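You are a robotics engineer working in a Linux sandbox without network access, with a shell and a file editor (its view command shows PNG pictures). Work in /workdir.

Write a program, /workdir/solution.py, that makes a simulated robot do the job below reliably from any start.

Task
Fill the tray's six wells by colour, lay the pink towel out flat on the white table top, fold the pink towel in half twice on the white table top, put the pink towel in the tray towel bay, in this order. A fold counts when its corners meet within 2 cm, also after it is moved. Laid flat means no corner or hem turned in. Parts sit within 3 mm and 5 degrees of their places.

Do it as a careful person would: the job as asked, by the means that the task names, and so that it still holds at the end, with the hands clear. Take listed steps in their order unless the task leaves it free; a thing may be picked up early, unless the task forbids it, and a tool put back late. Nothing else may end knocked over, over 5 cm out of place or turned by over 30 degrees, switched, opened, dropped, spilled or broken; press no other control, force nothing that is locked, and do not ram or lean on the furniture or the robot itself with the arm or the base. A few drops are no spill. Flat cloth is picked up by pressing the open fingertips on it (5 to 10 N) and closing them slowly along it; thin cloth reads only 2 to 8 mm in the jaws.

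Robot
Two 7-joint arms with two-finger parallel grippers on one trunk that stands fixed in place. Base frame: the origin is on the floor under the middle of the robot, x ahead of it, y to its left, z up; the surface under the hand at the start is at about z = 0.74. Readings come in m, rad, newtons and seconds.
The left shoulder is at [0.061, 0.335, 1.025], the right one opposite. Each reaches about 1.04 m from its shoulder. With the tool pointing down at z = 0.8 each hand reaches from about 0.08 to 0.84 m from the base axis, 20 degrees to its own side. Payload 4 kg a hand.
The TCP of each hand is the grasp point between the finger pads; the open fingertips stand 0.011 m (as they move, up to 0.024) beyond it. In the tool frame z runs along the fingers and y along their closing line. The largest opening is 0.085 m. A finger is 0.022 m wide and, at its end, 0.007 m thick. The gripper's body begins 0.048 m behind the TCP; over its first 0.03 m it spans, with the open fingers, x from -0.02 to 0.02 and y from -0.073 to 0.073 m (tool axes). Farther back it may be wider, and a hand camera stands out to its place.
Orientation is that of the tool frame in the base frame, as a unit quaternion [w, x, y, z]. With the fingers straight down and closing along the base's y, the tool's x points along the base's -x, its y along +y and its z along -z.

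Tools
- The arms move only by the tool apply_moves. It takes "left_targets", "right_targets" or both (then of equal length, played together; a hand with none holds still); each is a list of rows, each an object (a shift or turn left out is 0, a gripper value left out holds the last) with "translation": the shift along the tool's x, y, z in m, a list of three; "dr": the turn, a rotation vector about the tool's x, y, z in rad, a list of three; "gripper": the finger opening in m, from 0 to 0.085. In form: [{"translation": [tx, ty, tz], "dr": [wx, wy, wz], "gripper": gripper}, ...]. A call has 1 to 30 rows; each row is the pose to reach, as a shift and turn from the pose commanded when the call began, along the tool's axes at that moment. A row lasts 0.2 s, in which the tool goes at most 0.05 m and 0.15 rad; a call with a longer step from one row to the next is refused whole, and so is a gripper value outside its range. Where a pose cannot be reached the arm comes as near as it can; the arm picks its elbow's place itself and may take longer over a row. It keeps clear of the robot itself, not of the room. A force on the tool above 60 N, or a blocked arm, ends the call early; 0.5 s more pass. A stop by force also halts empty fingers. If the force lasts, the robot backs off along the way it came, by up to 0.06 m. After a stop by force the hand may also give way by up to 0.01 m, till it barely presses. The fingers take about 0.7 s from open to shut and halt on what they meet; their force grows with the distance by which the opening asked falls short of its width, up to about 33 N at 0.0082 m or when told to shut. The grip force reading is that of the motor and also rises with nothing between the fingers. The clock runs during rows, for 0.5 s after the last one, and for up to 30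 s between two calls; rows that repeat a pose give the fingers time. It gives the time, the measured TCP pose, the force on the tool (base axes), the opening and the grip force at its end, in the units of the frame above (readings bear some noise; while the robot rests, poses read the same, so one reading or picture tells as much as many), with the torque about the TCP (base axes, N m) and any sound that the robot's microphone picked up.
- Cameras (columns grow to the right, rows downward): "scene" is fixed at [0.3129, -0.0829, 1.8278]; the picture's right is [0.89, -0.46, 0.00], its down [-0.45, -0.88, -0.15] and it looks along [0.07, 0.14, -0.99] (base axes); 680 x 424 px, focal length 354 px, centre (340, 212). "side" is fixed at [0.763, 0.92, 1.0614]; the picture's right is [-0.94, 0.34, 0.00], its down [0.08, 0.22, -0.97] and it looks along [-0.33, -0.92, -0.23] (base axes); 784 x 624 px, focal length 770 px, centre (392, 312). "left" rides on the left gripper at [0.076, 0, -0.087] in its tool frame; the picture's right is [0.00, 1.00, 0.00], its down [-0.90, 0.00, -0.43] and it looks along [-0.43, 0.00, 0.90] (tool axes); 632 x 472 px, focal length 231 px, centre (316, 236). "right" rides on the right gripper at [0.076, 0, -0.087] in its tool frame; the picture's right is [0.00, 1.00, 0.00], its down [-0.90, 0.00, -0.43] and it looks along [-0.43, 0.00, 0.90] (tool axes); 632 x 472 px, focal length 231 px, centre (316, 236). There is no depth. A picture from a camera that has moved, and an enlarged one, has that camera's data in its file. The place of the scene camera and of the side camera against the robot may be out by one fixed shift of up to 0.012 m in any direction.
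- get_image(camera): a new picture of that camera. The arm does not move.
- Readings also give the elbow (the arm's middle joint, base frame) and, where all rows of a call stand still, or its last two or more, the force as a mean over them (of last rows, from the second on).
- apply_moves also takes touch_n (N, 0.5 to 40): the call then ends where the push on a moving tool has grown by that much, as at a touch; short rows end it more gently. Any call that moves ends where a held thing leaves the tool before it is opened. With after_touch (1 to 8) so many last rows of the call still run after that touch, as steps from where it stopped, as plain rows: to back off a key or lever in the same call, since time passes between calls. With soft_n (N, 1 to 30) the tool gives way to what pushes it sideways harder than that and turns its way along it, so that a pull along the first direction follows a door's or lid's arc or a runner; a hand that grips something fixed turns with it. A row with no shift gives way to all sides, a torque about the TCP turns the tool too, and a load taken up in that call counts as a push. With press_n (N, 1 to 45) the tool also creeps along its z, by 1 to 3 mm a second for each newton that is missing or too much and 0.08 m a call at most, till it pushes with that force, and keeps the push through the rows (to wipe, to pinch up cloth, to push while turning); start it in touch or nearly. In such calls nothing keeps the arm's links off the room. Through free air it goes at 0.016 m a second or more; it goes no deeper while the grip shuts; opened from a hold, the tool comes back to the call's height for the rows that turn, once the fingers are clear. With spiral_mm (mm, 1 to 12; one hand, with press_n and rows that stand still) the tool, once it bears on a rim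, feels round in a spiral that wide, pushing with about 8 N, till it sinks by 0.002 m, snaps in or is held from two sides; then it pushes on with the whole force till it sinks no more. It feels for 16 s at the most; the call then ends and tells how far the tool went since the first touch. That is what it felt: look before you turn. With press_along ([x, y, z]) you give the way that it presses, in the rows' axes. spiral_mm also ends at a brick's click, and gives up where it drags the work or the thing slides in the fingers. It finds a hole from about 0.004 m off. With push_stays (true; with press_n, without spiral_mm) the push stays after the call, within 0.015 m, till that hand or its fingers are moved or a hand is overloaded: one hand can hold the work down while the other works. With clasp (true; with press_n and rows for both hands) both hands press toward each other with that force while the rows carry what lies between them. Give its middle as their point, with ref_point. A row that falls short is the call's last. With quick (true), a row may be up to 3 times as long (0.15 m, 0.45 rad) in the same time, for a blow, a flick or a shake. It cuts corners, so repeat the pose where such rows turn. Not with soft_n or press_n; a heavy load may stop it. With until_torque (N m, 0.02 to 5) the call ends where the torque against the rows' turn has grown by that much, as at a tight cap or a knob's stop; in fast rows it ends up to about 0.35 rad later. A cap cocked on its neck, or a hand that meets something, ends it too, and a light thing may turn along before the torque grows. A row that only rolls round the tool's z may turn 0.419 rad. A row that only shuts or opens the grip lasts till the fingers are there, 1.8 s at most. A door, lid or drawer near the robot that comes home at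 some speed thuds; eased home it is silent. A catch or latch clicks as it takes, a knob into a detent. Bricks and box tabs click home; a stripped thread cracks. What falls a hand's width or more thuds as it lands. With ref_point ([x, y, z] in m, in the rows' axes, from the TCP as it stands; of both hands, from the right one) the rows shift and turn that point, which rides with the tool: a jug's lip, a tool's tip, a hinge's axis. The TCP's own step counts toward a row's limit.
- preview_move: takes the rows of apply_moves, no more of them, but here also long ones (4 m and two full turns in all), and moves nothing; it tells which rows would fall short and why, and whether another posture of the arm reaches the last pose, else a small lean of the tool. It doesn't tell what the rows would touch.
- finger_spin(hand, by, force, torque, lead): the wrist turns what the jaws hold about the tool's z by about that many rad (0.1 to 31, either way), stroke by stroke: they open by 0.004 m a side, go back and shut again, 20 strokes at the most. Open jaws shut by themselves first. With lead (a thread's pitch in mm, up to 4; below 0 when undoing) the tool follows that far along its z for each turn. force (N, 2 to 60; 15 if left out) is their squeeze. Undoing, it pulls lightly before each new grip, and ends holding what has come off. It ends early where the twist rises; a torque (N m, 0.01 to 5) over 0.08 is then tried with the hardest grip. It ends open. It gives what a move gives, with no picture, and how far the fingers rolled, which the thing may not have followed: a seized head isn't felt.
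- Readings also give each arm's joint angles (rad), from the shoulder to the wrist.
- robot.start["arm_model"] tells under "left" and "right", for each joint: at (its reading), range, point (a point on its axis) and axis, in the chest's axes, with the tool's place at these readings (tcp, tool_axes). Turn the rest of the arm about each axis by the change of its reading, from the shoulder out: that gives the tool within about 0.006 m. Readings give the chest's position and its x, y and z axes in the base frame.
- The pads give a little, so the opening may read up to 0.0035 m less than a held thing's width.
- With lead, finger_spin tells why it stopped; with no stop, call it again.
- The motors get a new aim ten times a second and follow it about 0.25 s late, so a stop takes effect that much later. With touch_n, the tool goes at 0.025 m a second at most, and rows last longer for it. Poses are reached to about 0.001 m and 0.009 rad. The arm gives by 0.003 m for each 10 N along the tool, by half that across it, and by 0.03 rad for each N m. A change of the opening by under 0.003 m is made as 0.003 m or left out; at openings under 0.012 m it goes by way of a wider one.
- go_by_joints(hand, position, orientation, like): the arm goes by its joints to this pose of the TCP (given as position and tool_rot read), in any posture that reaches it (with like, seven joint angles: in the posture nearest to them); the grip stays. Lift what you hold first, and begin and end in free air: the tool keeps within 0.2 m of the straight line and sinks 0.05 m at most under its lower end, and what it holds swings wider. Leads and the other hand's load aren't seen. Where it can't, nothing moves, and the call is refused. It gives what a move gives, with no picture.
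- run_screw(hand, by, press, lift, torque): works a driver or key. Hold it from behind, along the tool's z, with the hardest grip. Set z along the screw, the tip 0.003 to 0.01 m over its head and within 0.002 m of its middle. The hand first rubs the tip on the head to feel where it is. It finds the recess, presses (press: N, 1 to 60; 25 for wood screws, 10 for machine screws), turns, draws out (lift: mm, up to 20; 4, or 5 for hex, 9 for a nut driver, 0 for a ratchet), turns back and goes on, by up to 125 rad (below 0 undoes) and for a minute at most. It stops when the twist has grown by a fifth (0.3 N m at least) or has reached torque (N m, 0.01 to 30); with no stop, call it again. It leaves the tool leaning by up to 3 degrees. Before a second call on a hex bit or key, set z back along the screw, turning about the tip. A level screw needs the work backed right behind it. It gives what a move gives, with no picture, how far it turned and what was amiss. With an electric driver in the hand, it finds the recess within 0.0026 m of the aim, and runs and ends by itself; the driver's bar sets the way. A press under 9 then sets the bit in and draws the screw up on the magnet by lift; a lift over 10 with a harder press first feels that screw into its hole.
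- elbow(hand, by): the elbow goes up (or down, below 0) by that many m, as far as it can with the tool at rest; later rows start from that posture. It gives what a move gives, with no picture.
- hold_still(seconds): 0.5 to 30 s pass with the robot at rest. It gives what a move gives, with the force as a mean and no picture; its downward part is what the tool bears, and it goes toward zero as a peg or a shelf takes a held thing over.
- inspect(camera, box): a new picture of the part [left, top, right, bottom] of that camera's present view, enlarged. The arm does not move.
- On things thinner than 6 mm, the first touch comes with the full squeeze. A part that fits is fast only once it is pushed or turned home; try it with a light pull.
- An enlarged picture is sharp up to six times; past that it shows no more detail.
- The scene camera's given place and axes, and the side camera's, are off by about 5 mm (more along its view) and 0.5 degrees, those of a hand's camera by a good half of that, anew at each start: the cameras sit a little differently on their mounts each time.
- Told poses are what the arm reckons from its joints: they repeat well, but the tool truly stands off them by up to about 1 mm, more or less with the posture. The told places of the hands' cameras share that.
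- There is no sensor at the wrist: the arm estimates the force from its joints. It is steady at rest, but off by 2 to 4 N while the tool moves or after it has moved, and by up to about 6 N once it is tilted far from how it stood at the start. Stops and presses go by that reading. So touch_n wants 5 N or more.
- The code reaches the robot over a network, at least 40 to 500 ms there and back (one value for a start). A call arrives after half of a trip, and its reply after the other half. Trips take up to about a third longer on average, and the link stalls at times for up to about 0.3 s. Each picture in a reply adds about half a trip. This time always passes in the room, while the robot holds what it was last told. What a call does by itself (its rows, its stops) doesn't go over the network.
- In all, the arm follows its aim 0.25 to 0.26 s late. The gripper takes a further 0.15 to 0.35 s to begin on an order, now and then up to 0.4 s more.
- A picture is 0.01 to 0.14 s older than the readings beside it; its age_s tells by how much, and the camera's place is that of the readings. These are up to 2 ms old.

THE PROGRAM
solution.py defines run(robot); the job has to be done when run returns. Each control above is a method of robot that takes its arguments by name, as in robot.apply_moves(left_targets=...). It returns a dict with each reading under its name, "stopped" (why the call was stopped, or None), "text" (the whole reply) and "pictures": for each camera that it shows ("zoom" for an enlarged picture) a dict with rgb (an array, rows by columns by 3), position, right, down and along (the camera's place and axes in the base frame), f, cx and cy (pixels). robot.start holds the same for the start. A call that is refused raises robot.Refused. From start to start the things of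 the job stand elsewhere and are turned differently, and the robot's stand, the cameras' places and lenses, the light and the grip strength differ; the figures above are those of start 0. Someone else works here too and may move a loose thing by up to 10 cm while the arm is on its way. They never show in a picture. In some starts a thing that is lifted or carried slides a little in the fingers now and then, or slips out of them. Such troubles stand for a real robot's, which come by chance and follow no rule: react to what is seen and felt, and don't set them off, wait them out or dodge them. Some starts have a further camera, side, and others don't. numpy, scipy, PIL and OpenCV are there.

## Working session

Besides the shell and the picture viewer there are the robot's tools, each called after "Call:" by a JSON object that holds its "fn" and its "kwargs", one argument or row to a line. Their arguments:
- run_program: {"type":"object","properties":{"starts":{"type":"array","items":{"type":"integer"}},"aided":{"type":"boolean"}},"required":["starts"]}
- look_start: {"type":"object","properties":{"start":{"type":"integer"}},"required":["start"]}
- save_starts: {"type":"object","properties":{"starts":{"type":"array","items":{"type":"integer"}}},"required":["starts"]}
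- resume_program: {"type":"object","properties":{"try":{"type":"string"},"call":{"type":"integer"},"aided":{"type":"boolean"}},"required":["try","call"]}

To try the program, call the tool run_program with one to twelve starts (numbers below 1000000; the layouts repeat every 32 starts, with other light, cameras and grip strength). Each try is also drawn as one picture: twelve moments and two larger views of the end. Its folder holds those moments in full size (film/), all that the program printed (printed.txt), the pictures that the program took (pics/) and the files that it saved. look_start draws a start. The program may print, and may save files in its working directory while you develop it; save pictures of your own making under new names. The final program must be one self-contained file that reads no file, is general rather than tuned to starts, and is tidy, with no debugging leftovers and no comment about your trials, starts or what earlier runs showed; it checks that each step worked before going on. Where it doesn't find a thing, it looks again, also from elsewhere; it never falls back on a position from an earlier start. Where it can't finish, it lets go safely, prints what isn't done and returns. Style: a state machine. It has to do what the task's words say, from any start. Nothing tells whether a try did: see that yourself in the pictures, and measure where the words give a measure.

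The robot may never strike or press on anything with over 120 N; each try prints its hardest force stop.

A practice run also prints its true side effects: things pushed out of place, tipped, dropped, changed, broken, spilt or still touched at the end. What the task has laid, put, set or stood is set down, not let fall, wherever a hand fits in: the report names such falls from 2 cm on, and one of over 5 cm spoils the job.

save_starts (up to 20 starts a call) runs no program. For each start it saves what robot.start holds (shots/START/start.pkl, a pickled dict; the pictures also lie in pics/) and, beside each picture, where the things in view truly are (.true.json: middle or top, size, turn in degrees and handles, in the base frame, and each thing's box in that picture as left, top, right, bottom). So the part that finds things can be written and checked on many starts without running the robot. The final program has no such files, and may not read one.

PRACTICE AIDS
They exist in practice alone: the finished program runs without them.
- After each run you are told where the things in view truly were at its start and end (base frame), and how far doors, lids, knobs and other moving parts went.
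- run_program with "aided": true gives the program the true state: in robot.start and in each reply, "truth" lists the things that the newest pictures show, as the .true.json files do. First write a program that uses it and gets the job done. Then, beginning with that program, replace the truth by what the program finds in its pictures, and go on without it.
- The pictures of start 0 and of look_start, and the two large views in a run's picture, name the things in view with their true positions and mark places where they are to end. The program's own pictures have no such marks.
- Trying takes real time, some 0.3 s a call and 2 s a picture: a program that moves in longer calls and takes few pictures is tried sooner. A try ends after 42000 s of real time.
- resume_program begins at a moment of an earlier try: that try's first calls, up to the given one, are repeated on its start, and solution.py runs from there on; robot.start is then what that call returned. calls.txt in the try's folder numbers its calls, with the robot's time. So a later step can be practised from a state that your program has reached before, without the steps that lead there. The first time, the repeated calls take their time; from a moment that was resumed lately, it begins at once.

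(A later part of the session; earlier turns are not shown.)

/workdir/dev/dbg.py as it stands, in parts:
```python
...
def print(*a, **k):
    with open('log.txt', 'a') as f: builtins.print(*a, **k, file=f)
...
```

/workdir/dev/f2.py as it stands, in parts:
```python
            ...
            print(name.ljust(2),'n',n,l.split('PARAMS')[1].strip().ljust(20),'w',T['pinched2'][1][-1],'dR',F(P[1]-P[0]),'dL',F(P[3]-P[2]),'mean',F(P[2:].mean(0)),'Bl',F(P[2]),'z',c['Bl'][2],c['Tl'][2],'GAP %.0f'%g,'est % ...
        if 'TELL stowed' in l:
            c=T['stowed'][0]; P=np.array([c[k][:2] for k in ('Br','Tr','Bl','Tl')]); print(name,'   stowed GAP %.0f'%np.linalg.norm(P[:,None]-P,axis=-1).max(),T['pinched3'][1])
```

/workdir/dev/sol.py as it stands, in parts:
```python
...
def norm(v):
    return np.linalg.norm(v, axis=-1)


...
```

```bash
cd /workdir; cat dev/src/70_fold.py; cat dev/src/90_job.py
```

```text
# ------------------------------------------------------------------ folding and stowing the towel

CREASE_X = 0.45         # where the first fold's crease is set down
# In the second fold the inner layer goes round a smaller bend than the outer one and ends up
# further out. The first fold is laid askew, so that each end of the towel takes half of that.
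FAN = 0.017
SKEW = 0.0085
PAIR_LIMIT = 0.0145     # for the two corners of an end, as they will lie after the second fold
CORNER_LIMIT = 0.018    # for any two corners of the packet
LAYINGS = 4             # of the upper layer, in one first fold

TOP_INSET, TOP_SIDE_INSET = 0.004, 0.016                            # the pinch on the upper layer
PEEL = ((0.10, 0.115), (0.15, 0.12), (0.18, 0.10))
LAY = ((0.15, 0.122), (0.11, 0.118), (0.075, 0.098), (0.047, 0.064), (0.031, 0.024))
END_INSET, END_OPENING, END_LANDING = 0.039, 0.046, 0.058           # the pinch on two layers
STACK_INSET, STACK_OPENING, STACK_FORCE = 0.040, 0.060, 9.0         # the pinch on four layers
END_FORCE = 7.5
STROKE = ((0.13, 0.10), (0.13, 0.034), (0.10, 0.028), (0.053, 0.027), (0.028, 0.030), (0.012, 0.09))
STROKE_LANES = ((0.038, 0.11), (0.13, 0.075, 0.02))
STOW = ((0.075, 0.192), (0.075, 0.13), (0.048, 0.096), (0.0, 0.066), (-0.03, 0.044), (-0.016, 0.026), (0.008, 0.018))
SIDE_INSET = 0.050
END_APEX = (0.100, 0.108)                                           # along the strip and above the table
ONE_LAYER, TWO_LAYERS, FOUR_LAYERS = 0.0049, 0.0075, 0.0125         # bounds of the jaws' readings


def arc(start, end, apex, shares):
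    """Places on half an ellipse from one place up and over to another."""
    shares = np.asarray(shares)[:, None]
    return start + (end - start) * (1 - np.cos(shares * math.pi)) / 2 + UP * apex * np.sin(shares * math.pi)


class Folder:
    """The states that fold the towel and put it in the bay. The first fold makes a strip that
    runs along to_left and is open towards to_far."""

    def __init__(self, cloth):
        self.cloth, self.arms, self.eyes = cloth, cloth.arms, cloth.eyes
        self.table_z = cloth.table_z
        self.to_left = self.to_far = None
        self.under = self.over = None   # the corners of the strip's layers, by side
        self.inset = None               # of the pinch on the upper layer, by side
        self.layings = 0
        self.strokes = []
        self.stack = None               # the packet's corners: the lower two, the top one, and others that show

    def take_bearings(self, corners):
        self.to_left = unit(corners[1] - corners[0] + corners[2] - corners[3])
        self.to_far = -left_of(self.to_left)

    def first_fold(self, place):
        """Both hands lift the towel by its middle line and draw it down onto the table, crease first."""
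        cloth, arms = self.cloth, self.arms
        corners = cloth.latest.oblong()[0]
        self.take_bearings(corners)
        ident(corners)
        spots = {"left": corners[1:3].mean(0) - 0.04 * self.to_left, "right": corners[::3].mean(0) + 0.04 * self.to_left}
        yaws = {h: nearest_turn(closing_yaw(self.to_far), arms.middle_yaw(h, spots[h]), math.pi) for h in HANDS}
        cloth.pinch({h: arms.leant_into_reach(h, tips_at(spots[h], self.table_z + LAYER, yaws[h], opening=PINCH_OPENING))
                     for h in HANDS})
        half = norm(spots["left"] - spots["right"]) / 2

        def over(back, up, lean=0.5):
            return {h: tips_at((CREASE_X + back, place[1] + side * half), self.table_z + up,
                               yaws[h] - angle_of(self.to_far), lean * FORWARD) for h, side in SIDES.items()}
        lift = [{h: tips_at(spots[h], self.table_z + up, yaws[h]) for h in HANDS} for up in (0.10, 0.18)]
        arms.go(cloth.within_reach(together([*lift, *turning(lift[-1], over(0.17, 0.18), 4)])), rest=4)
        cloth.check_hold(HANDS)
        arms.go(cloth.within_reach(together(
            [over(*at) for at in ((0.16, 0.14), (0.09, 0.10), (0.06, 0.085), (0.02, 0.05), (0.0, 0.028))])), speed=0.12)
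        arms.go({h: arms.aim[h].but(grip=0.026, by=UP * 0.004) for h in HANDS})
        arms.go(cloth.within_reach(together([self.withdrawn(HANDS, 0.03), over(-0.03, 0.14, 0.3)])))
        cloth.towel_at = np.array([CREASE_X + 0.07, place[1]])
        return "check first fold"

    def withdrawn(self, hands, distance):
        return {h: self.arms.aim[h].but(by=-distance * self.arms.aim[h].rot[:, 2]) for h in hands}

    def check_first(self):
        """Sees that the towel is a strip."""
        cloth = self.cloth
        relief = cloth.relief()
        corners, bulge, dent = relief.oblong()
        sides = norm(np.roll(corners, -1, 0) - corners)
        note('strip?', sides * 1000, bulge * 1000, dent * 1000, [relief.share_above(k * LAYER) for k in (1.5, 3, 4, 5)])
        if np.abs(sides - TOWEL_SIDE / np.array([1, 2, 1, 2])).max() > 0.04 or max(bulge, dent) > 0.025:
            raise Setback("the first fold has gone wrong")
        self.take_bearings(corners)
        self.under, self.over = None, {"left": corners[1], "right": corners[0]}
        self.inset, self.layings = dict.fromkeys(HANDS, TOP_INSET), 0
        if not self.eyes.mount["right"].any():
            self.set_right_camera(corners[1])
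        return "compare corners"

    def set_right_camera(self, corner):
        """Both cameras look at the left corner from the same place; the right one is set to agree with the left."""
        cloth, seen = self.cloth, {}
        for hand, other in (HANDS, HANDS[::-1]):
            cloth.fly({other: cloth.aside(other)})
            cloth.fly({hand: self.at_corner("left", corner, 0.045, 0.082, hand=hand).but(grip=PINCH_OPENING)})
            seen[hand] = self.corners_near("left", corner, 2, hand=hand)[0]
        error = at_height(seen["right"] - seen["left"], 0.0)
        note('right camera', error * 1000)
        if norm(error) < 0.01:
            self.eyes.mount["right"][:3] -= error @ self.eyes.whole["right"].told_axes

    def outward(self, end):
        """The ways that the two hems face at the open corner of an end."""
        return np.array([SIDES[end] * self.to_left, self.to_far])

    def at_corner(self, end, corner, inset, up, opening=0.005, hand=None):
        """The pose with the fingertips inside an open corner and the camera outside it."""
        hand, outward = hand or end, self.outward(end)
        yaw = nearest_turn(angle_of(-outward[0]), self.arms.middle_yaw(hand, corner))
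        return self.arms.leant_into_reach(hand, tips_at(
            corner - [TOP_SIDE_INSET, inset] @ outward, self.table_z + up, yaw, opening=opening))

    def watching(self, end, corner):
        return self.at_corner(end, corner, 0.045, 0.082)

    def corners_near(self, end, guess, layers, reach=0.03, hand=None):
        """The corners that show near a place, that of the uppermost layer first."""
        hand, z = hand or end, self.table_z + layers * LAYER
        view = self.eyes.close_up(self.eyes.look(hand), hand, at_height(guess + np.outer([-reach - 0.02, reach], [1, 1]), z))
        found = layer_corners(view, guess, self.outward(end), z, reach)
        found = hook(end, view, guess, self.outward(end), layers, reach, found)
        if not found:
            raise Setback("a corner of the towel is not where it should be")
        return found

    def pair_offsets(self):
        """From the lower layer's corner to the upper one's at each end, as they will lie after the second fold."""
        left, right = (self.outward(h) @ (self.over[h] - self.under[h]) for h in HANDS)
        return left + [FAN, 0.0], right

    def mark_top_hem(self, right, left, layers):
        """Tells the spreader by which hem, from a corner to the left, it can undo the folds."""
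        inset = [CORNER_INSET, HEM_INSET]
        self.cloth.top_hem = (Spot(right - inset @ self.outward("right"), -self.to_far, True, layers * LAYER),
                              Spot(left - inset @ self.outward("left"), -self.to_far, layers == 2, layers * LAYER))

    def compare_corners(self):
        self.cloth.fly({h: self.watching(h, self.over[h]).but(grip=PINCH_OPENING) for h in HANDS})
        self.over = {h: self.corners_near(h, self.over[h], 2)[0] for h in HANDS}
        if self.under:
            note('pairs', np.array(self.pair_offsets()) * 1000)
            if norm(self.pair_offsets()).max() < PAIR_LIMIT and norm(self.over["left"] - self.under["left"]) < CORNER_LIMIT:
                return "second fold"
        if self.layings >= LAYINGS:
            self.mark_top_hem(self.over["right"], self.over["left"], 2)
            raise Setback("the first fold's corners do not meet")
        return "match corners"

    def match_corners(self):
        """Both hands lift the upper layer's corners, see the lower ones, and lay them on these."""
        cloth, arms = self.cloth, self.arms
        self.layings += 1
        self.under = None
        cloth.nip({h: self.at_corner(h, self.over[h], self.inset[h], 2 * LAYER, PINCH_OPENING) for h in HANDS})
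        tell('pinched1')
        amiss = {h: (arms.width(h) < EMPTY_JAWS) - (arms.width(h) > ONE_LAYER) for h in HANDS}
        if any(amiss.values()):
            self.inset = {h: self.inset[h] + 0.004 * amiss[h] for h in HANDS}
            cloth.let_go(HANDS, 0.05)
            return "compare corners"
        arms.go({h: [self.at_corner(h, self.over[h], self.inset[h] + 0.005, 0.04), self.watching(h, self.over[h])]
                 for h in HANDS}, speed=0.15, rest=1)
        cloth.check_hold(HANDS)
        under = {h: self.corners_near(h, self.over[h] + 0.005 * self.to_far, 1)[0] for h in HANDS}
        span = norm(self.over["left"] - self.over["right"])
        self.to_left = unit(under["left"] - under["right"])
        self.to_far = -left_of(self.to_left)
        middle = (under["left"] + under["right"]) / 2 - SKEW * self.to_left
        along = unit(TOWEL_SIDE * self.to_left + 2 * SKEW * self.to_far)
        goals = {h: middle + side * span / 2 * along for h, side in SIDES.items()}
        arms.go({h: [self.at_corner(h, goals[h], *at) for at in PEEL] for h in HANDS}, speed=0.15)
        arms.go({h: [self.at_corner(h, goals[h], *at) for at in LAY] for h in HANDS}, speed=0.1)
        cloth.check_hold(HANDS)
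        note('laying', goals)
        tell('held1')
        arms.go({h: arms.aim[h].but(grip=0.05) for h in HANDS})
        arms.go(cloth.within_reach(together([self.withdrawn(HANDS, 0.05)])))
        self.under, self.over = under, goals
        return "compare corners"

    def along_strip(self, xyz, lean=0.0):
        """The pose of the right hand with its fingertips at a place and its jaws closing along the strip."""
        yaw = nearest_turn(closing_yaw(self.to_left), self.arms.middle_yaw("right", self.over["left"]), math.pi)
        return self.arms.leant_into_reach("right", tips_at(xyz, xyz[2], yaw, lean * self.to_left))

    def second_fold(self):
        """The right hand turns the left end over onto the right end."""
        cloth, arms, tips = self.cloth, self.arms, self.along_strip
        left, right = ((self.under[h] + self.over[h]) / 2 for h in HANDS)
        to_left = self.to_left = unit(left - right)
        to_far = self.to_far = -left_of(to_left)
        low = at_height(left - END_INSET * to_left - SIDE_INSET * to_far, self.table_z + 2 * LAYER)
        top = at_height(low[:2] - END_APEX[0] * to_left, self.table_z + END_APEX[1])
        cloth.fly({"left": cloth.aside("left"), "right": tips(top).but(grip=END_OPENING)})
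        patch = cloth.cover_round("right", right, PATCH)[0]
        cloth.nip({"right": arms.leant_into_reach("right", tips_at(low, low[2], tips(low).yaw, opening=END_OPENING))},
                  END_OPENING, END_FORCE)
        tell('pinched2')
        if arms.width("right") < TWO_LAYERS:
            cloth.let_go(["right"], END_OPENING)
            self.under, self.over = None, {h: xy + 0.01 * to_left for h, xy in self.over.items()}
            return "compare corners"
        rise = arc(low, at_height(2 * top - low, low[2]), top[2] - low[2], np.arange(1, 7) / 12)
        arms.go({"right": [tips(xyz) for xyz in rise]}, speed=0.2, rest=1)
        cloth.check_hold(["right"])
        moved = 0.02 * to_left + cloth.displacement("right", patch, right + 0.02 * to_left, 0.03)
        self.stack = np.array([self.under["right"], self.over["right"]]) + moved
        tell('top2')
        end = at_height(right + moved - SIDE_INSET * to_far + END_LANDING * to_left, self.table_z + 0.035)
        fall = arc(at_height(2 * top - end, end[2]), end, top[2] - end[2], np.arange(7, 13) / 12)
        arms.go({"right": [tips(xyz, 0.96 * min(1.0, k / 5)) for k, xyz in enumerate(fall, 1)]}, speed=0.2)
        cloth.check_hold(["right"])
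        tell('held2')
        arms.go({"right": arms.aim["right"].but(by=UP * 0.004, grip=0.030)})
        arms.go({"right": [self.withdrawn(["right"], 0.05)["right"], tips(at_height(end[:2] - 0.05 * to_left, self.table_z + 0.12))]})
        tell('open2')
        cloth.towel_at = right + moved + 0.075 * (to_left - to_far)
        self.strokes = list(STROKE_LANES)
        return "stroke"

    def stroke(self):
        """The closed fingertips push the end, which the pinch has left turned back, over into its place."""
        for lane in self.strokes.pop(0):
            path = [self.along_strip(at_height(self.stack.mean(0) + along * self.to_left - lane * self.to_far, self.table_z + up))
                    for along, up in STROKE]
            self.cloth.fly({"right": path[0].but(grip=0.0)}, height=0.12)
            self.arms.go({"right": path[1:]}, speed=0.09)
            tell('end2')
        return "check second fold"

    def is_packet(self, relief, floor=0.0):
        """Whether the towel is a square of half its side with nothing turned back on top."""
        outline, bulge, dent = relief.oblong()
        sides = norm(np.roll(outline, -1, 0) - outline)
        note('packet?', sides * 1000, bulge * 1000, dent * 1000, np.array([relief.share_above(floor + k * LAYER) for k in (3, 5, 6, 7)]))
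        return np.abs(sides - 0.161).max() < 0.02 and max(bulge, dent) < 0.018 and relief.share_above(floor + 7 * LAYER) < 0.025

    def packet_corners(self, guess, floor=0.0):
        """The corners that show at the packet's open end: the top layer's, and those that stand out under it."""
        hand = min(HANDS, key=lambda h: norm(guess - self.arms.shoulder[h][:2]) - 0.3 * (h == "right"))
        other = HANDS[hand == "left"]
        self.cloth.fly({other: self.cloth.aside(other)})
        self.cloth.fly({hand: self.at_corner("right", guess, 0.045, 0.082 + floor, hand=hand).but(grip=PINCH_OPENING)})
        return np.array(self.corners_near("right", guess, 3 + floor / LAYER, 0.035, hand))

    def corners_meet(self):
        gap = norm(self.stack[:, None] - self.stack).max()
        note('packet corners', ((self.stack - self.stack[:2].mean(0)) @ self.outward("right").T * 1000).round().tolist(), 'EST', gap * 1000)
        return hook2(gap) < CORNER_LIMIT

    def check_second(self):
        """Sees that the towel is a square packet and that its four corners meet. The lower two are
        known from before they were covered."""
        if not self.is_packet(self.cloth.relief()):
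            if self.strokes:
                return "stroke"
            raise Setback("the second fold has gone wrong")
        self.stack = np.vstack([self.stack[:2], self.packet_corners(self.stack[:2].mean(0))])
        if not self.corners_meet():
            self.mark_top_hem(self.stack[2], self.stack[2] + 0.14 * self.to_left, 4)
            raise Setback("the second fold's corners do not meet")
        return "stow"

    def stow(self, tray):
        """One hand takes all four layers next to the corners and draws the packet down into the bay."""
        cloth, arms = self.cloth, self.arms
        corner = self.stack[[0, 1, 2, -1]].mean(0)
        start = corner + STACK_INSET * self.to_left - SIDE_INSET * self.to_far
        body = corner + TOWEL_SIDE / 4 * (self.to_left - self.to_far) - start
        turn = nearest_turn(angle_of(tray.rot[:2, 1]) - angle_of(self.to_left), 0)
        rot = turn_about(UP * turn)[:2, :2]
        along, across = rot @ self.to_left, rot @ self.to_far
        end = tray.place([0.0, BAY_SHIFT + 0.007])[:2] - rot @ body
        hand = min(HANDS, key=lambda h: max(norm(xy - arms.shoulder[h][:2]) for xy in (start, end + 0.05 * along)))
        other = HANDS[hand == "left"]
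        yaw = nearest_turn(closing_yaw(self.to_left), arms.middle_yaw(hand, (start + end) / 2), math.pi)
        cloth.fly({other: cloth.aside(other)})
        cloth.nip({hand: arms.leant_into_reach(hand, tips_at(start, self.table_z + 4 * LAYER, yaw, opening=STACK_OPENING))},
                  STACK_OPENING, STACK_FORCE)
        tell('pinched3')
        if arms.width(hand) < FOUR_LAYERS:
            cloth.let_go([hand], STACK_OPENING)
            return "check second fold"
        lift = [tips_at(start + d * unit(body), self.table_z + z, yaw) for d, z in ((0.03, 0.083), (0.073, 0.198))]
        lay = [tips_at(end + d * along - 0.6 * max(d, 0) * across, self.table_z + TRAY_FLOOR + z, yaw + turn) for d, z in STOW]
        arms.go(cloth.within_reach({hand: lift + [lift[-1].towards(lay[0], k / 4) for k in range(1, 5)]}), speed=0.18, rest=2)
        cloth.check_hold([hand])
        tell('carried')
        arms.go(cloth.within_reach({hand: lay[1:]}), speed=0.1)
        tell('held3')
        arms.go({hand: arms.aim[hand].but(grip=STACK_OPENING + 0.01)}, press_n=7)
        arms.go(cloth.within_reach({hand: [arms.aim[hand].but(by=UP * 0.08)]}))
        tell('stowed')
        self.stack = end + (self.stack - start) @ rot.T
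        self.to_left, self.to_far = along, across
        cloth.towel_at = end + rot @ body
        return "check bay"

    def check_bay(self, tray):
        """Sees that the packet lies inside the bay, and that its corners still meet."""
        relief = self.cloth.relief()
        note('in bay', (np.abs(tray.local(relief.outline) - [0.0, BAY_SHIFT]).max(0)) * 1000, (tray.local(relief.middle) - [0.0, BAY_SHIFT]) * 1000)
        if not self.is_packet(relief, TRAY_FLOOR) or not tray.in_bay(relief.outline, 0.006).all():
            raise Setback("the towel does not lie neatly in the bay")
        seen = self.packet_corners(relief.oblong()[0][0] - 0.005 * (self.to_far - self.to_left), TRAY_FLOOR)
        moved = seen[[0, -1]].mean(0) - self.stack[[2, -1]].mean(0)
        self.stack = np.vstack([self.stack[:2] + moved, seen])
        if not self.corners_meet():
            raise Setback("the towel's corners no longer meet")
        return "done"


# ------------------------------------------------------------------ the state machine

class Job:
    def __init__(self, robot):
        self.arms = Arms(robot)
        self.eyes = Eyes(robot, self.arms)
        self.wells = wells = WellFiller(self.arms, self.eyes)
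        self.cloth = ClothHands(self.arms, self.eyes)
        self.spreader = spreader = Spreader(self.cloth)
        self.folder = folder = Folder(self.cloth)
        # state: (what it does, the state that follows a setback, how often it may be entered)
        self.states = {
            "prepare": (self.prepare, "prepare", 2),
            "locate tray": (wells.locate_tray, "locate tray", 4),
            "survey": (wells.survey, "survey", 10),
            "choose": (wells.choose, "survey", 25),
            "approach": (wells.approach, "survey", 30),
            "grasp": (wells.grasp, "let go", 20),
            "carry": (wells.carry, "let go", 20),
            "insert": (wells.insert, "let go", 20),
            "release": (wells.release, "survey", 15),
            "check wells": (wells.check, "survey", 6),
            "find room": (lambda: spreader.find_room(wells.tray), "find room", 3),
            "look at towel": (spreader.look, "look at towel", 60),
            "spread by one": (spreader.by_one, "put down", 40),
            "spread by two": (spreader.by_two, "put down", 40),
            "take out": (spreader.take_out, "put down", 8),
            "put down": (spreader.put_down, "look at towel", 20),
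            "first fold": (lambda: folder.first_fold(spreader.place), "put down", 6),
            "check first fold": (folder.check_first, "look at towel", 6),
            "compare corners": (folder.compare_corners, "look at towel", 30),
            "match corners": (folder.match_corners, "put down", 25),
            "second fold": (folder.second_fold, "put down", 16),
            "stroke": (folder.stroke, "check second fold", 16),
            "check second fold": (folder.check_second, "look at towel", 26),
            "stow": (lambda: folder.stow(wells.tray), "put down", 6),
            "check bay": (lambda: folder.check_bay(wells.tray), "look at towel", 6),
            "let go": (self.let_go, "survey", 10),
        }

    def prepare(self):
        """Brings both arms into their easy posture, the right one out of the way."""
        for hand, xy in (("right", (0.40, -0.45)), ("left", (0.45, 0.30))):
            self.arms.swing(hand, Pose(at_height(xy, TABLE_Z + 0.30), self.arms.middle_yaw(hand, xy)))
        return "locate tray"

    def let_go(self):
        arms = self.arms
        arms.grip("left", min(FULL_OPEN, arms.width("left") + 0.01))
        self.wells.held = None
        return "survey"

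    def run(self, state="prepare"):
        visits = dict.fromkeys(self.states, 0)
        while state != "done":
            action, after_setback, allowed = self.states[state]
            visits[state] += 1
            if visits[state] > allowed:
                print("given up in", state)
                return
            note('==', state, self.wells.target)
            try:
                state = action()
            except Setback as setback:
                print(f"{state}: {setback}")
                state = after_setback
```

```bash
cd /workdir; grep -v "KEEP\|HOOK" runs/069_start19/log.txt | cut -c1-200 | sed -n 30,120p
```

```text
[  96.4] sight blue [0.5487 0.0827 0.74  ] 0.7662 err [-0.3 -1.3  0. ]
[ 102.6] == carry blue
[ 106.3] held blue [-0.4534 -1.2623 -0.0217] share 0.3902 tilt 1.2382 err [-0.3 -0.1 -0. ] TILT 1
[ 106.3] == insert blue
[ 111.4] rise -19.0825 stopped in row 2 (left hand): the force on the tool changed  err [-0.2 -1.2 -0.1]
[ 111.4] == release blue
[ 114.1] == choose blue
[ 114.1] == approach orange
[ 116.7] sight orange [0.6095 0.3019 0.74  ] 0.9364 err [-0.5 -1.1  0. ]
[ 116.7] == grasp orange
[ 119.2] sight orange [0.6097 0.3018 0.74  ] 0.9 err [-0.3 -1.2  0. ]
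[ 124.6] == carry orange
[ 127.3] held orange [-0.3489 -0.5023 -0.0097] share 1.0149 tilt 0.693 err [-0.7 -0.   0.2] TILT 1
[ 127.3] == insert orange
[ 132.9] rise -18.7782 stopped in row 2 (left hand): the force on the tool changed  err [-0.6 -0.   0.2]
[ 132.9] == release orange
[ 135.7] == choose orange
[ 135.7] == approach green
[ 138.4] sight green [0.569  0.4022 0.74  ] 0.9091 err [ 0.  -0.8  0. ]
[ 138.4] == grasp green
[ 141.0] sight green [0.5687 0.4021 0.74  ] 0.9455 err [-0.3 -0.9  0. ]
[ 146.1] == carry green
[ 148.8] held green [ 0.1317 -0.6446  0.0823] share 0.6447 tilt 0.6584 err [-0.5 -0.6 -0.1] TILT 1
[ 148.8] == insert green
[ 154.4] rise -19.2662 stopped in row 2 (left hand): the force on the tool changed  err [ 0.5 -0.  -0.3]
[ 154.4] == release green
[ 157.1] == choose green
[ 157.1] == approach purple
[ 160.9] sight purple [0.7673 0.4111 0.74  ] 0.7463 err [-1.7  0.1  0.5]
[ 160.9] == grasp purple
[ 163.1] sight purple [0.7674 0.4112 0.74  ] 0.7887 err [-1.6  0.2  0.5]
[ 168.9] == carry purple
[ 172.9] held purple [0.3912 0.3383 0.0464] share 0.359 tilt 1.2762 err [-0.5  0.  -0.1] TILT 1
[ 172.9] == insert purple
[ 178.2] rise -19.2451 stopped in row 2 (left hand): the force on the tool changed  err [-1.2  0.  -0.8] TILT 1
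[ 178.2] == release purple
[ 181.2] == choose purple
[ 181.2] == check wells purple
[ 191.9] == find room purple
[ 191.9] == look at towel purple
[ 206.0] relief [0.742  0.2207] area 0.0368 corners 1
[ 206.0] == spread by one purple
[ 206.0] one left [0.7188 0.3328 0.7686] [0. 0.] True
[ 219.5] pinched {'left': 0.0053} {'left': np.float64(2.3)}
[ 234.2] == look at towel purple
[ 246.3] relief [ 0.4737 -0.0598] area 0.0421 corners 0
[ 246.3] flat? [ 56.2516 290.4939 145.1465 338.4156] 60.0323 9.5526 [-0.9434 -0.1372 -0.8972 -0.7184] 0.8032 0.2462
[ 246.3] == spread by two purple
[ 246.3] two {'left': (array([0.5683, 0.0227, 0.7672]), -2.99, array([-0.3462, -0.0517])), 'right': (array([0.4385, 0.0064, 0.7658]), -3.08, array([0.4991, 0.0304]))} [1. 0.] False
[ 258.1] pinched {'left': 0.004, 'right': 0.004} {'left': np.float64(0.6), 'right': np.float64(-0.3)}
[ 271.6] == look at towel purple
[ 282.7] relief [ 0.4751 -0.081 ] area 0.0924 corners 3
[ 282.7] flat? [286.4455 315.5363 310.7432 261.5878] 33.0818 18.1713 [-0.1519 -0.0803 -0.1321 -0.5768] 0.0506 0.7776
[ 282.7] == spread by two purple
[ 282.7] two {'left': (array([0.3289, 0.0597, 0.7682]), -3.14, array([0.17 , 0.001])), 'right': (array([0.622 , 0.0546, 0.7686]), -3.24, array([ 0., -0.]))} [-1. -0.] True
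[ 296.6] pinched {'left': 0.0032, 'right': 0.004} {'left': np.float64(0.1), 'right': np.float64(1.9)}
[ 308.4] == look at towel purple
[ 319.6] relief [ 0.4938 -0.088 ] area 0.0995 corners 4
[ 319.6] flat? [307.8792 307.864  315.8991 311.9998] 8.0808 2.4157 [-0.0676 -0.271  -0.1467 -0.1599] 0.0 1.0
[ 319.6] == first fold purple
[ 336.5] pinched {'left': 0.004, 'right': 0.004} {'left': np.float64(0.1), 'right': np.float64(0.8)}
[ 346.5] == check first fold purple
[ 357.8] strip? [314.5522 158.3091 322.2312 157.1397] 4.9579 4.5743 [np.float64(0.9193500738552437), np.float64(0.057628191601603714), np.float64(0.0003165224730955898), np.float64(0.0)]
[ 378.2] right camera [-0.3997  0.4003  0.    ]
[ 378.2] == compare corners purple
[ 386.7] == match corners purple
[ 399.5] pinched {'left': 0.0036, 'right': 0.0032} {'left': np.float64(1.0), 'right': np.float64(2.5)}
   TELL pinched1 250 Tr 583 -227 14 Tl 585 73 6 Bl 597 75 2 Br 591 -231 2 | 584 58 w3.6 583 -222 w3.2
[ 409.7] laying {'left': array([0.6049, 0.0704]), 'right': array([ 0.5833, -0.2434])}
   TELL held1 260 Tr 553 -232 33 Tl 575 69 24 Bl 595 80 13 Br 593 -233 3 | 574 55 w2.9 553 -227 w2.9
[ 412.7] == compare corners purple
[ 415.6] pairs [[13.4506  9.8119]
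 [ 4.6506  4.1881]]
[ 415.6] == match corners purple
[ 428.5] pinched {'left': 0.0032, 'right': 0.0029} {'left': np.float64(-0.7), 'right': np.float64(2.3)}
   TELL pinched1 276 Tr 593 -236 17 Tl 605 66 3 Bl 611 78 2 Br 607 -233 3 | 603 57 w3.2 593 -222 w2.9
[ 438.7] laying {'left': array([0.6193, 0.0711]), 'right': array([ 0.5986, -0.2408])}
   TELL held1 286 Tr 568 -239 35 Tl 590 64 21 Bl 610 82 12 Br 608 -233 3 | 589 55 w3.2 568 -225 w2.9
[ 442.0] == compare corners purple
[ 445.0] pairs [[7.4904 8.1565]
 [5.4904 1.4435]]
[ 445.0] == second fold purple
[ 445.0] PARAMS 0.046 0.066 0.098 0.06
[ 460.8] pinched {'right': 0.0084} {'right': np.float64(-0.3)}
   TELL pinched2 303 Tr 616 -219 10 Tl 615 67 6 Bl 606 75 5 Br 615 -213 3 | 360 560 w40.0 566 38 w8.4
[ 463.3] displacement right [ 6. -1.] 0.0051 0.9944
   TELL top2 307 Tr 616 -219 10 Tl 613 -41 81 Bl 602 -32 64 Br 615 -213 3 | 360 560 w40.0 561 -62 w8.4
   TELL held2 309 Tr 616 -220 10 Tl 616 -123 37 Bl 613 -110 31 Br 615 -213 3 | 360 560 w40.0 566 -169 w7.6
   TELL open2 312 Tr 616 -220 10 Tl 624 -141 32 Bl 614 -119 35 Br 615 -213 3 | 360 560 w40.0 564 -200 w30.4
[ 471.9] == stroke purple
   TELL end2 315 Tr 616 -220 8 Tl 619 -224 21 Bl 614 -211 20 Br 615 -213 3 | 360 560 w40.0 577 -204 w0.0
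```

```bash
cd /workdir/runs; cat > ../dev/f3.py <<'EOF'
import re,sys,glob,numpy as np
np.set_printoptions(precision=0,suppress=True,linewidth=200)
def tl(l):
    t=l.split(); return {t[i]:np.array(t[i+1:i+4],float) for i in range(3,19,4)}, l.split('|')[1].split()
F=lambda v:'%3.0f,%3.0f'%tuple(v[:2])
def arr(c):
    P=np.array([c[k][:2] for k in ('Br','Tr','Bl','Tl')]); P=np.c_[-P[:,1],P[:,0]]
    P-=P[:2].mean(0); return P,np.linalg.norm(P[:,None]-P,axis=-1).max()
for f in sorted(sum([glob.glob(p+'/log.txt') for p in sys.argv[1:]],[])):
    T={};n=0;name=f.split('/')[0][9:];par=''
    for l in open(f):
        if 'TELL' in l and 'Tr' in l: T[l.split()[1]]=tl(l)
        if '== match corners' in l: n+=1
        if '== first fold' in l: n=0;T={}
        if re.match(r'(first|check first|compare|match|second|stow|check bay|check second|stroke|take)[a-z ]*:',l) and 'no longer' not in l: print(name,'   ',n,l.strip()[:100])
        if 'PARAMS' in l: par=' '.join('%.0f'%(float(x)*1000) for x in l.split('PARAMS')[1].split()); st=0
        if 'TELL end2' in l: st+=1
        if 'packet corners' in l:
            est=float(l.split('EST')[1])
            if 'stowed' in T:
                P,g=arr(T['stowed'][0]); c=T['stowed'][0]
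                print(name,'      stowed w',T['pinched3'][1][2],T['pinched3'][1][5],'dR',F(P[1]-P[0]),'dL',F(P[3]-P[2]),'mean',F(P[2:].mean(0)),'z',[int(c[k][2]) for k in ('Br','Tr','Bl','Tl')],'GAP %.0f est %.0f'%(g,est)); del T['stowed']
            else:
                c=T['end2'][0]; P,g=arr(c); t=T['top2'][0]
                print(name.ljust(2),'n',n,par.ljust(12),T['pinched2'][1][-1],'st',st,'dR',F(P[1]-P[0]),'dL',F(P[3]-P[2]),'mean',F(P[2:].mean(0)),'z',int(c['Bl'][2]),int(c['Tl'][2]),'GAP %.0f'%g,'est %.0f'%est,'Rmoved',F(c['Br']-t['Br']))
EOF
python3 ../dev/f3.py '069_*'
```

```text
19 n 2 46 66 98 60  w8.4 st 2 dR   7,  1 dL  13,  5 mean   1,  1 z 20 21 GAP 14 est 16 Rmoved   0,  0
19       stowed w w40.0 w15.1 dR   3,  0 dL  12,  6 mean   0, -4 z [8, 13, 25, 26] GAP 13 est 16
19 n 1 58 66 92 60  w12.4 st 2 dR   7, -1 dL  14,  0 mean   0,  4 z 23 21 GAP 14 est 18 Rmoved   0,  0
19       stowed w w39.6 w14.4 dR  25, -7 dL  16, -3 mean  12, -1 z [8, 14, 36, 26] GAP 33 est 22
19 n 2 46 60 88 66  w8.4 st 2 dR   6, -7 dL  13,  0 mean   2,  2 z 28 14 GAP 13 est 30 Rmoved -14,-26
19       stowed w w40.4 w18.0 dR   5, -5 dL  12,  2 mean   0,  2 z [9, 14, 28, 19] GAP 12 est 36
20 n 2 46 66 88 60  w8.8 st 2 dR   5, -1 dL  12,  3 mean  -8,  7 z 19 20 GAP 17 est 16 Rmoved   0,  0
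20     2 check bay: the towel does not lie neatly in the bay
20     1 match corners: a corner of the towel is not where it should be
20 n 1 58 66 82 70  w11.2 st 2 dR   9, -8 dL  13,  3 mean   1,  2 z 25 15 GAP 13 est 19 Rmoved  -1, -3
20     1 check bay: the towel does not lie neatly in the bay
20 n 1 58 72 82 70  w11.2 st 2 dR   9, -5 dL   5,  2 mean  -6,  4 z 21 13 GAP 14 est 19 Rmoved   0,  0
20     1 check bay: the towel does not lie neatly in the bay
22 n 1 46 66 98 66  w8.1 st 2 dR   9, -2 dL  11,  6 mean   1, -2 z 21 15 GAP 13 est 14 Rmoved   0,  0
22       stowed w w40.0 w18.0 dR   9, -2 dL   7,  7 mean  -1, -0 z [8, 13, 25, 18] GAP 10 est 11
22     2 match corners: a corner of the towel is not where it should be
23 n 2 46 66 98 66  w8.0 st 2 dR   7, -7 dL  15, -5 mean   0,  0 z 26 14 GAP 16 est 22 Rmoved   0, -1
23       stowed w w40.5 w15.5 dR  11, -5 dL   6, -2 mean   6, -0 z [8, 8, 30, 14] GAP 15 est 17
23     2 match corners: a corner of the towel is not where it should be
23 n 1 58 66 92 66  w11.2 st 2 dR   5, -4 dL  13, -2 mean   0,  1 z 24 17 GAP 13 est 17 Rmoved   0,  0
23       stowed w w40.0 w17.5 dR  -6,  6 dL  16, -1 mean  -7,  2 z [10, 14, 25, 20] GAP 19 est 19
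24     4 match corners: a corner of the towel is not where it should be
24 n 1 58 72 82 66  w12.2 st 2 dR   7,  5 dL  15,  4 mean  -3,  0 z 21 16 GAP 16 est 19 Rmoved   0, -1
24       stowed w w39.5 w19.4 dR   1,  6 dL  17,  4 mean  -5,  0 z [10, 16, 25, 22] GAP 17 est 9
24 n 1 46 60 98 60  w8.0 st 2 dR  11, -7 dL  12,  3 mean   4,  0 z 20 13 GAP 15 est 17 Rmoved   0,  0
24     1 check bay: the towel does not lie neatly in the bay
25     2 stroke: a move was stopped: out of reach
25     2 check second fold: the second fold has gone wrong
25 n 1 46 60 88 60  w8.5 st 2 dR   6,  5 dL  12,  8 mean  11,  2 z 25 10 GAP 22 est 27 Rmoved   6, -1
25     1 check bay: the towel does not lie neatly in the bay
26 n 4 58 72 92 66  w11.6 st 2 dR  10, -8 dL  14, -5 mean  -3,  2 z 31 15 GAP 17 est 28 Rmoved   1,  0
26       stowed w w14.3 w40.0 dR  25, -8 dL   6, -3 mean  12,  2 z [8, 8, 36, 19] GAP 28 est 23
26 n 1 58 66 92 60  w11.9 st 2 dR   9,-12 dL  13,  0 mean   3, -1 z 23 13 GAP 16 est 17 Rmoved   0,  0
26     1 check bay: the towel does not lie neatly in the bay
28 n 4 58 72 92 70  w11.9 st 2 dR   7, -9 dL  17, -4 mean  -5,  2 z 22 14 GAP 19 est 22 Rmoved   1, -1
28       stowed w w39.4 w22.1 dR   6, -9 dL  17,  0 mean  -4, -2 z [14, 14, 26, 20] GAP 17 est 21
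28 n 1 46 66 88 70  w8.8 st 2 dR   8, -2 dL   9,  8 mean  -0, -7 z 21 23 GAP 13 est 14 Rmoved   7, -2
28     1 check bay: the towel does not lie neatly in the bay
29 n 1 46 66 98 66  w8.4 st 2 dR   8, -5 dL   8,  6 mean  -1, 10 z 24 13 GAP 15 est 18 Rmoved   1,  0
29     1 check bay: the towel does not lie neatly in the bay
29 n 1 58 66 92 70  w12.3 st 2 dR   8, -8 dL  12,  1 mean   4,  4 z 26 13 GAP 14 est 17 Rmoved   0,  0
29     1 check bay: the towel does not lie neatly in the bay
29     1 match corners: a move was stopped: out of reach
29 n 3 46 60 98 66  w8.0 st 2 dR   5,  4 dL  15,  0 mean   7,  5 z 22 8 GAP 18 est 22 Rmoved   0, -1
29     3 check bay: the towel does not lie neatly in the bay
30 n 1 58 72 92 66  w10.2 st 2 dR   5,  1 dL  17,  6 mean  -1, -2 z 22 14 GAP 18 est 22 Rmoved   0,  0
30       stowed w w39.7 w17.9 dR   8,  2 dL  24,  2 mean  -6, -1 z [8, 13, 25, 19] GAP 24 est 28
30     4 compare corners: the first fold's corners do not meet
```

```bash
cd /workdir/runs; cat > ../dev/f4.py <<'EOF'
import re,sys,glob,numpy as np
exec(open('../dev/f3.py').read().split('for f in')[0])
for f in sorted(sum([glob.glob(p+'/log.txt') for p in sys.argv[1:]],[])):
    T={};name=f.split('/')[0][9:];par='';s=0
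    for l in open(f):
        if 'TELL' in l and 'Tr' in l: T[l.split()[1]]=tl(l)
        if 'PARAMS' in l: par=l.split()[-1]
        if 'TELL stowed' in l:
            P0,g0=arr(T['end2'][0]); P,g=arr(T['stowed'][0]); c=T['stowed'][0]; s=1
            w=min(float(T['pinched3'][1][k][1:]) for k in (2,5)); call=l.split()[2]
            line='%s %s %s w%.1f G %.0f->%.0f dR %s dL %s mean %s z %s'%(name,call,par,w,g0,g,F(P[1]-P[0]),F(P[3]-P[2]),F(P[2:].mean(0)),[int(c[k][2]) for k in ('Br','Tr','Bl','Tl')])
        if s and 'KEEP' in l and 'relief' in l: line+=' k'+l.split()[1]
        if s and 'in bay' in l: line+=' '+re.sub(r'\.\d+','',l.split('in bay')[1].strip()).replace('  ',' ')
        if s and 'packet?' in l:
            v=re.findall(r'-?\d+\.?\d*',l.split('packet?')[1]); v=np.array(v,float)
            print(line,v[:4].round().astype(int),v[4:6].round(),(v[-2:]*100).round()); s=0
EOF
python3 ../dev/f4.py '069_*'
```

```text
19 349 0.06 w15.1 G 14->13 dR   3,  0 dL  12,  6 mean   0, -4 z [8, 13, 25, 26] k21 [85 88] [-0 0] [167 152 148 159] [10.  4.] [4. 0.]
19 555 0.06 w14.4 G 14->33 dR  25, -7 dL  16, -3 mean  12, -1 z [8, 14, 36, 26] k36 [87 88] [-2 3] [165 158 157 149] [ 7. 12.] [16.  2.]
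19 856 0.066 w18.0 G 13->12 dR   5, -5 dL  12,  2 mean   0,  2 z [9, 14, 28, 19] k58 [ 92 103] [ 4 -21] [151 156 154 162] [5. 3.] [9. 0.]
20 383 0.06 w20.0 G 17->20 dR   0,  3 dL  17,  2 mean -10,  8 z [8, 14, 25, 24] k22 [87 94] [-3 -8] [157 151 154 157] [8. 4.] [11.  6.]
20 717 0.07 w19.2 G 13->10 dR   1, -4 dL  10,  3 mean  -2,  2 z [8, 14, 28, 20] k44 [ 94 101] [ -2 -20] [154 154 151 163] [4. 2.] [26.  4.]
20 1015 0.07 w15.2 G 14->22 dR  11, -4 dL  10,  1 mean  -8, 10 z [8, 14, 22, 15] k62 [94 84] [-7 -9] [143 163 134 158] [8. 3.] [35. 13.]
22 329 0.066 w18.0 G 13->10 dR   9, -2 dL   7,  7 mean  -1, -0 z [8, 13, 25, 18] k17 [83 90] [1 8] [158 159 155 162] [3. 3.] [0. 0.]
23 402 0.066 w15.5 G 16->15 dR  11, -5 dL   6, -2 mean   6, -0 z [8, 8, 30, 14] k23 [90 86] [0 4] [147 160 154 155] [5. 2.] [18.  1.]
23 804 0.066 w17.5 G 13->19 dR  -6,  6 dL  16, -1 mean  -7,  2 z [10, 14, 25, 20] k53 [ 84 100] [ 0 -20] [155 155 151 161] [6. 2.] [11.  0.]
24 501 0.066 w19.4 G 16->17 dR   1,  6 dL  17,  4 mean  -5,  0 z [10, 16, 25, 22] k34 [88 90] [-2 -1 ] [164 154 151 161] [11.  4.] [0. 0.]
24 760 0.06 w13.3 G 15->60 dR  39,-34 dL  12, -1 mean  22,-18 z [8, 8, 19, 12] k51 [100 95] [10  8] [182 149 162 124] [28.  8.] [16.  5.]
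25 708 0.06 w17.5 G 22->21 dR   9,  2 dL   1, 10 mean  13,  4 z [8, 9, 31, 8] k42 [ 88 103 ] [ 1 -16] [117 154 154 154] [ 9. 10.] [30. 13.]
26 389 0.066 w14.3 G 17->28 dR  25, -8 dL   6, -3 mean  12,  2 z [8, 8, 36, 19] k27 [86 87] [ 1 -6] [150 160 156 161] [6. 2.] [18.  0.]
26 861 0.06 w13.5 G 16->74 dR  61, 22 dL  16, -2 mean  32, 15 z [7, 8, 22, 12] k54 [ 89 109] [0 3 ] [193 142 163 145] [18.  6.] [16.  8.]
28 454 0.07 w22.1 G 19->17 dR   6, -9 dL  17,  0 mean  -4, -2 z [14, 14, 26, 20] k30 [89 95] [-6 -5] [161 156 164 148] [12.  5.] [4. 0.]
28 750 0.07 w16.3 G 13->23 dR  15, 15 dL  16,  7 mean   4,  1 z [8, 10, 27, 21] k49 [94 92] [-5 -8] [149 152 134 158] [8. 8.] [37. 15.]
29 361 0.066 w13.6 G 15->88 dR  87, -3 dL   7,  5 mean  40, 11 z [8, 8, 21, 12] k18 [ 85 108] [-1  2] [195 135 167 141] [20. 10.] [22.  7.]
29 560 0.07 w17.8 G 14->10 dR   4, -6 dL   4,  1 mean   4,  6 z [8, 10, 27, 14] k32 [85 97] [ -2 -13 ] [137 160 153 154] [8. 8.] [32. 17.]
29 918 0.066 w19.9 G 18->19 dR   7,  5 dL  10,  0 mean   4, 12 z [8, 9, 30, 9] k63 [ 87 103] [ -0 -14] [151 153 153 153] [15.  7.] [29.  7.]
30 331 0.066 w17.9 G 18->24 dR   8,  2 dL  24,  2 mean  -6, -1 z [8, 13, 25, 19] k17 [ 93 103] [ 8 -16] [169 153 151 162] [11.  3.] [0. 0.]
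```

```bash
cd /workdir/runs; cat > ../dev/f5.py <<'EOF'
import re,sys,glob,numpy as np
exec(open('../dev/f3.py').read().split('for f in')[0])
for f in sorted(sum([glob.glob(p+'/log.txt') for p in sys.argv[1:]],[])):
    T={};name=f.split('/')[0][9:];par='';s=0
    for l in open(f):
        if 'TELL' in l and 'Tr' in l: T[l.split()[1]]=tl(l)
        if 'PARAMS' in l: par=l.split()[-1]
        if 'TELL stowed' in l:
            s=1; h=0 if float(T['pinched3'][1][2][1:])<30 else 3
            line='%s %s %s %s '%(name,l.split()[2],par,'LR'[h>0])
            hand=lambda k:np.array(T[k][1][h:h+2],float)
            G=lambda v:'%3.0f,%3.0f'%(v[1],v[0])
            m=lambda k,names=('Br','Tr','Bl','Tl'):np.mean([T[k][0][n][:2] for n in names],0)
            line+=' pinch-corners %s'%G(hand('pinched3')-m('end2'))
            for k in ('pinched3','held3','stowed'): line+=' | %s %s %s'%(k[:4],T[k][1][h+2],G(hand(k)-m(k,('Tr','Bl','Tl'))))
            line+=' Br %s %s'%(G(hand('carried')-m('carried',['Br'])),G(hand('held3')-m('held3',['Br'])))
        if s and 'in bay' in l: print(line,re.sub(r'\.\d+','',l.split('] [')[1].strip()).replace('  ',' ')); s=0
EOF
python3 ../dev/f5.py '069_*'; cat ../dev/t16.py
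```

```text
19 349 0.06 R  pinch-corners  43,-47 | pinc w15.1  31,-45 | held w13.7  24,-51 | stow w70.1  47,-52 Br   3,-54  16,-55 -0 0]
19 555 0.06 R  pinch-corners  43,-48 | pinc w14.4  32,-45 | held w13.7  31,-48 | stow w70.1  46,-50 Br   7,-56  18,-53 -2 3]
19 856 0.066 R  pinch-corners  63,-38 | pinc w18.0  41,-36 | held w16.8  38,-40 | stow w75.6  74,-50 Br  14,-46  32,-46 4 -21]
20 383 0.06 R  pinch-corners  45,-43 | pinc w20.0  27,-43 | held w16.8  26,-44 | stow w69.5  53,-47 Br   6,-45  21,-43 -3 -8]
20 717 0.07 R  pinch-corners  47,-46 | pinc w19.2  36,-39 | held w16.0  32,-44 | stow w80.8  78,-41 Br  11,-50  34,-48 -2 -20]
20 1015 0.07 R  pinch-corners  46,-46 | pinc w15.2  31,-44 | held w14.0  34,-41 | stow w80.5  56,-45 Br  18,-42  34,-40 -7 -9]
22 329 0.066 R  pinch-corners  42,-49 | pinc w18.0  27,-47 | held w16.4  21,-49 | stow w76.0  45,-52 Br  16,-49  15,-50 1 8]
23 402 0.066 R  pinch-corners  46,-48 | pinc w15.5  31,-48 | held w14.7  28,-49 | stow w76.0  46,-48 Br  13,-58  26,-54 0 4]
23 804 0.066 R  pinch-corners  46,-46 | pinc w17.5  31,-46 | held w14.7  28,-48 | stow w76.0  64,-55 Br  25,-47  34,-46 0 -20]
24 501 0.066 R  pinch-corners  47,-48 | pinc w19.4  34,-46 | held w16.3  29,-47 | stow w76.4  47,-54 Br   7,-51  22,-49 -2 -1 ]
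24 760 0.06 R  pinch-corners  44,-48 | pinc w13.3  34,-44 | held w12.5  31,-46 | stow w70.3  60,-39 Br  65,-94  20,-73 10  8]
25 708 0.06 R  pinch-corners  42,-46 | pinc w17.5  31,-44 | held w15.5  27,-48 | stow w70.5  44,-54 Br  10,-47  18,-47 1 -16]
26 389 0.066 L  pinch-corners  46,-45 | pinc w14.3  34,-46 | held w13.2  31,-49 | stow w76.7  60,-49 Br  25,-48  36,-47 1 -6]
26 861 0.06 L  pinch-corners  41,-48 | pinc w13.5  32,-45 | held w12.7  25,-50 | stow w69.9  50,-57 Br  67,-55  -6,-31 0 3 ]
28 454 0.07 R  pinch-corners  50,-45 | pinc w22.1  35,-44 | held w17.7  25,-47 | stow w79.9  58,-52 Br   9,-54  21,-55 -6 -5]
28 750 0.07 R  pinch-corners  49,-48 | pinc w16.3  38,-44 | held w15.0  33,-47 | stow w79.9  50,-56 Br   1,-57  26,-43 -5 -8]
29 361 0.066 R  pinch-corners  44,-47 | pinc w13.6  33,-46 | held w12.3  29,-47 | stow w75.9  61,-46 Br  64,-61 -19,-41 -1  2]
29 560 0.07 R  pinch-corners  49,-49 | pinc w17.8  36,-46 | held w16.4  31,-46 | stow w80.1  61,-48 Br  12,-52  28,-49 -2 -13 ]
29 918 0.066 R  pinch-corners  43,-46 | pinc w19.9  31,-49 | held w17.8  27,-49 | stow w76.3  52,-57 Br   9,-42  19,-40 -0 -14]
30 331 0.066 R  pinch-corners  44,-49 | pinc w17.9  25,-47 | held w17.3  22,-48 | stow w76.5  61,-68 Br   9,-49  16,-51 8 -16]
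from off import *
ims=[]
for run in sorted(glob.glob(sys.argv[1])):
    fs=sorted(glob.glob(run+'/k*.pkl'),key=lambda f:int(f.split('/k')[-1].split('_')[0]))
    for i,f in enumerate(fs):
        if 'corner' in f and pickle.load(open(f,'rb'))['layers']==4 and i+1<len(fs):
            d=load(fs[i+1]); v=d['views'][0]; c=np.array(d['truth']['pink towel']['own_corners']); m=d['folder']['stack']+[-0.06,0.06]
            places=grid(m-0.12,m+0.12,0.24/300)[:300,:300]
            rgb=v.sample(v.rgb,v.project(at_height(places,0.76)))[...,::-1]
            rgb=np.ascontiguousarray(np.clip(rgb*200/v.white[::-1],0,255).astype(np.uint8)[::-1,::-1])
            for k,j in d['ids'].items():
                q=(m+0.12-v.on_level(v.project(c[j]),0.76)[:2])*300/0.24; cv2.circle(rgb,(int(q[1]),int(q[0])),2,dict(Bl=(0,0,255),Tl=(0,160,0),Br=(255,0,0),Tr=(0,0,0))[k],-1)
            cv2.putText(rgb,run.split('start')[1]+' '+fs[i+1].split('/')[-1][:4]+' c%d'%d['call'],(4,14),0,.5,(0,0,0),1); ims.append(rgb)
sheet([ims[i:i+5] for i in range(0,len(ims),5)])
```

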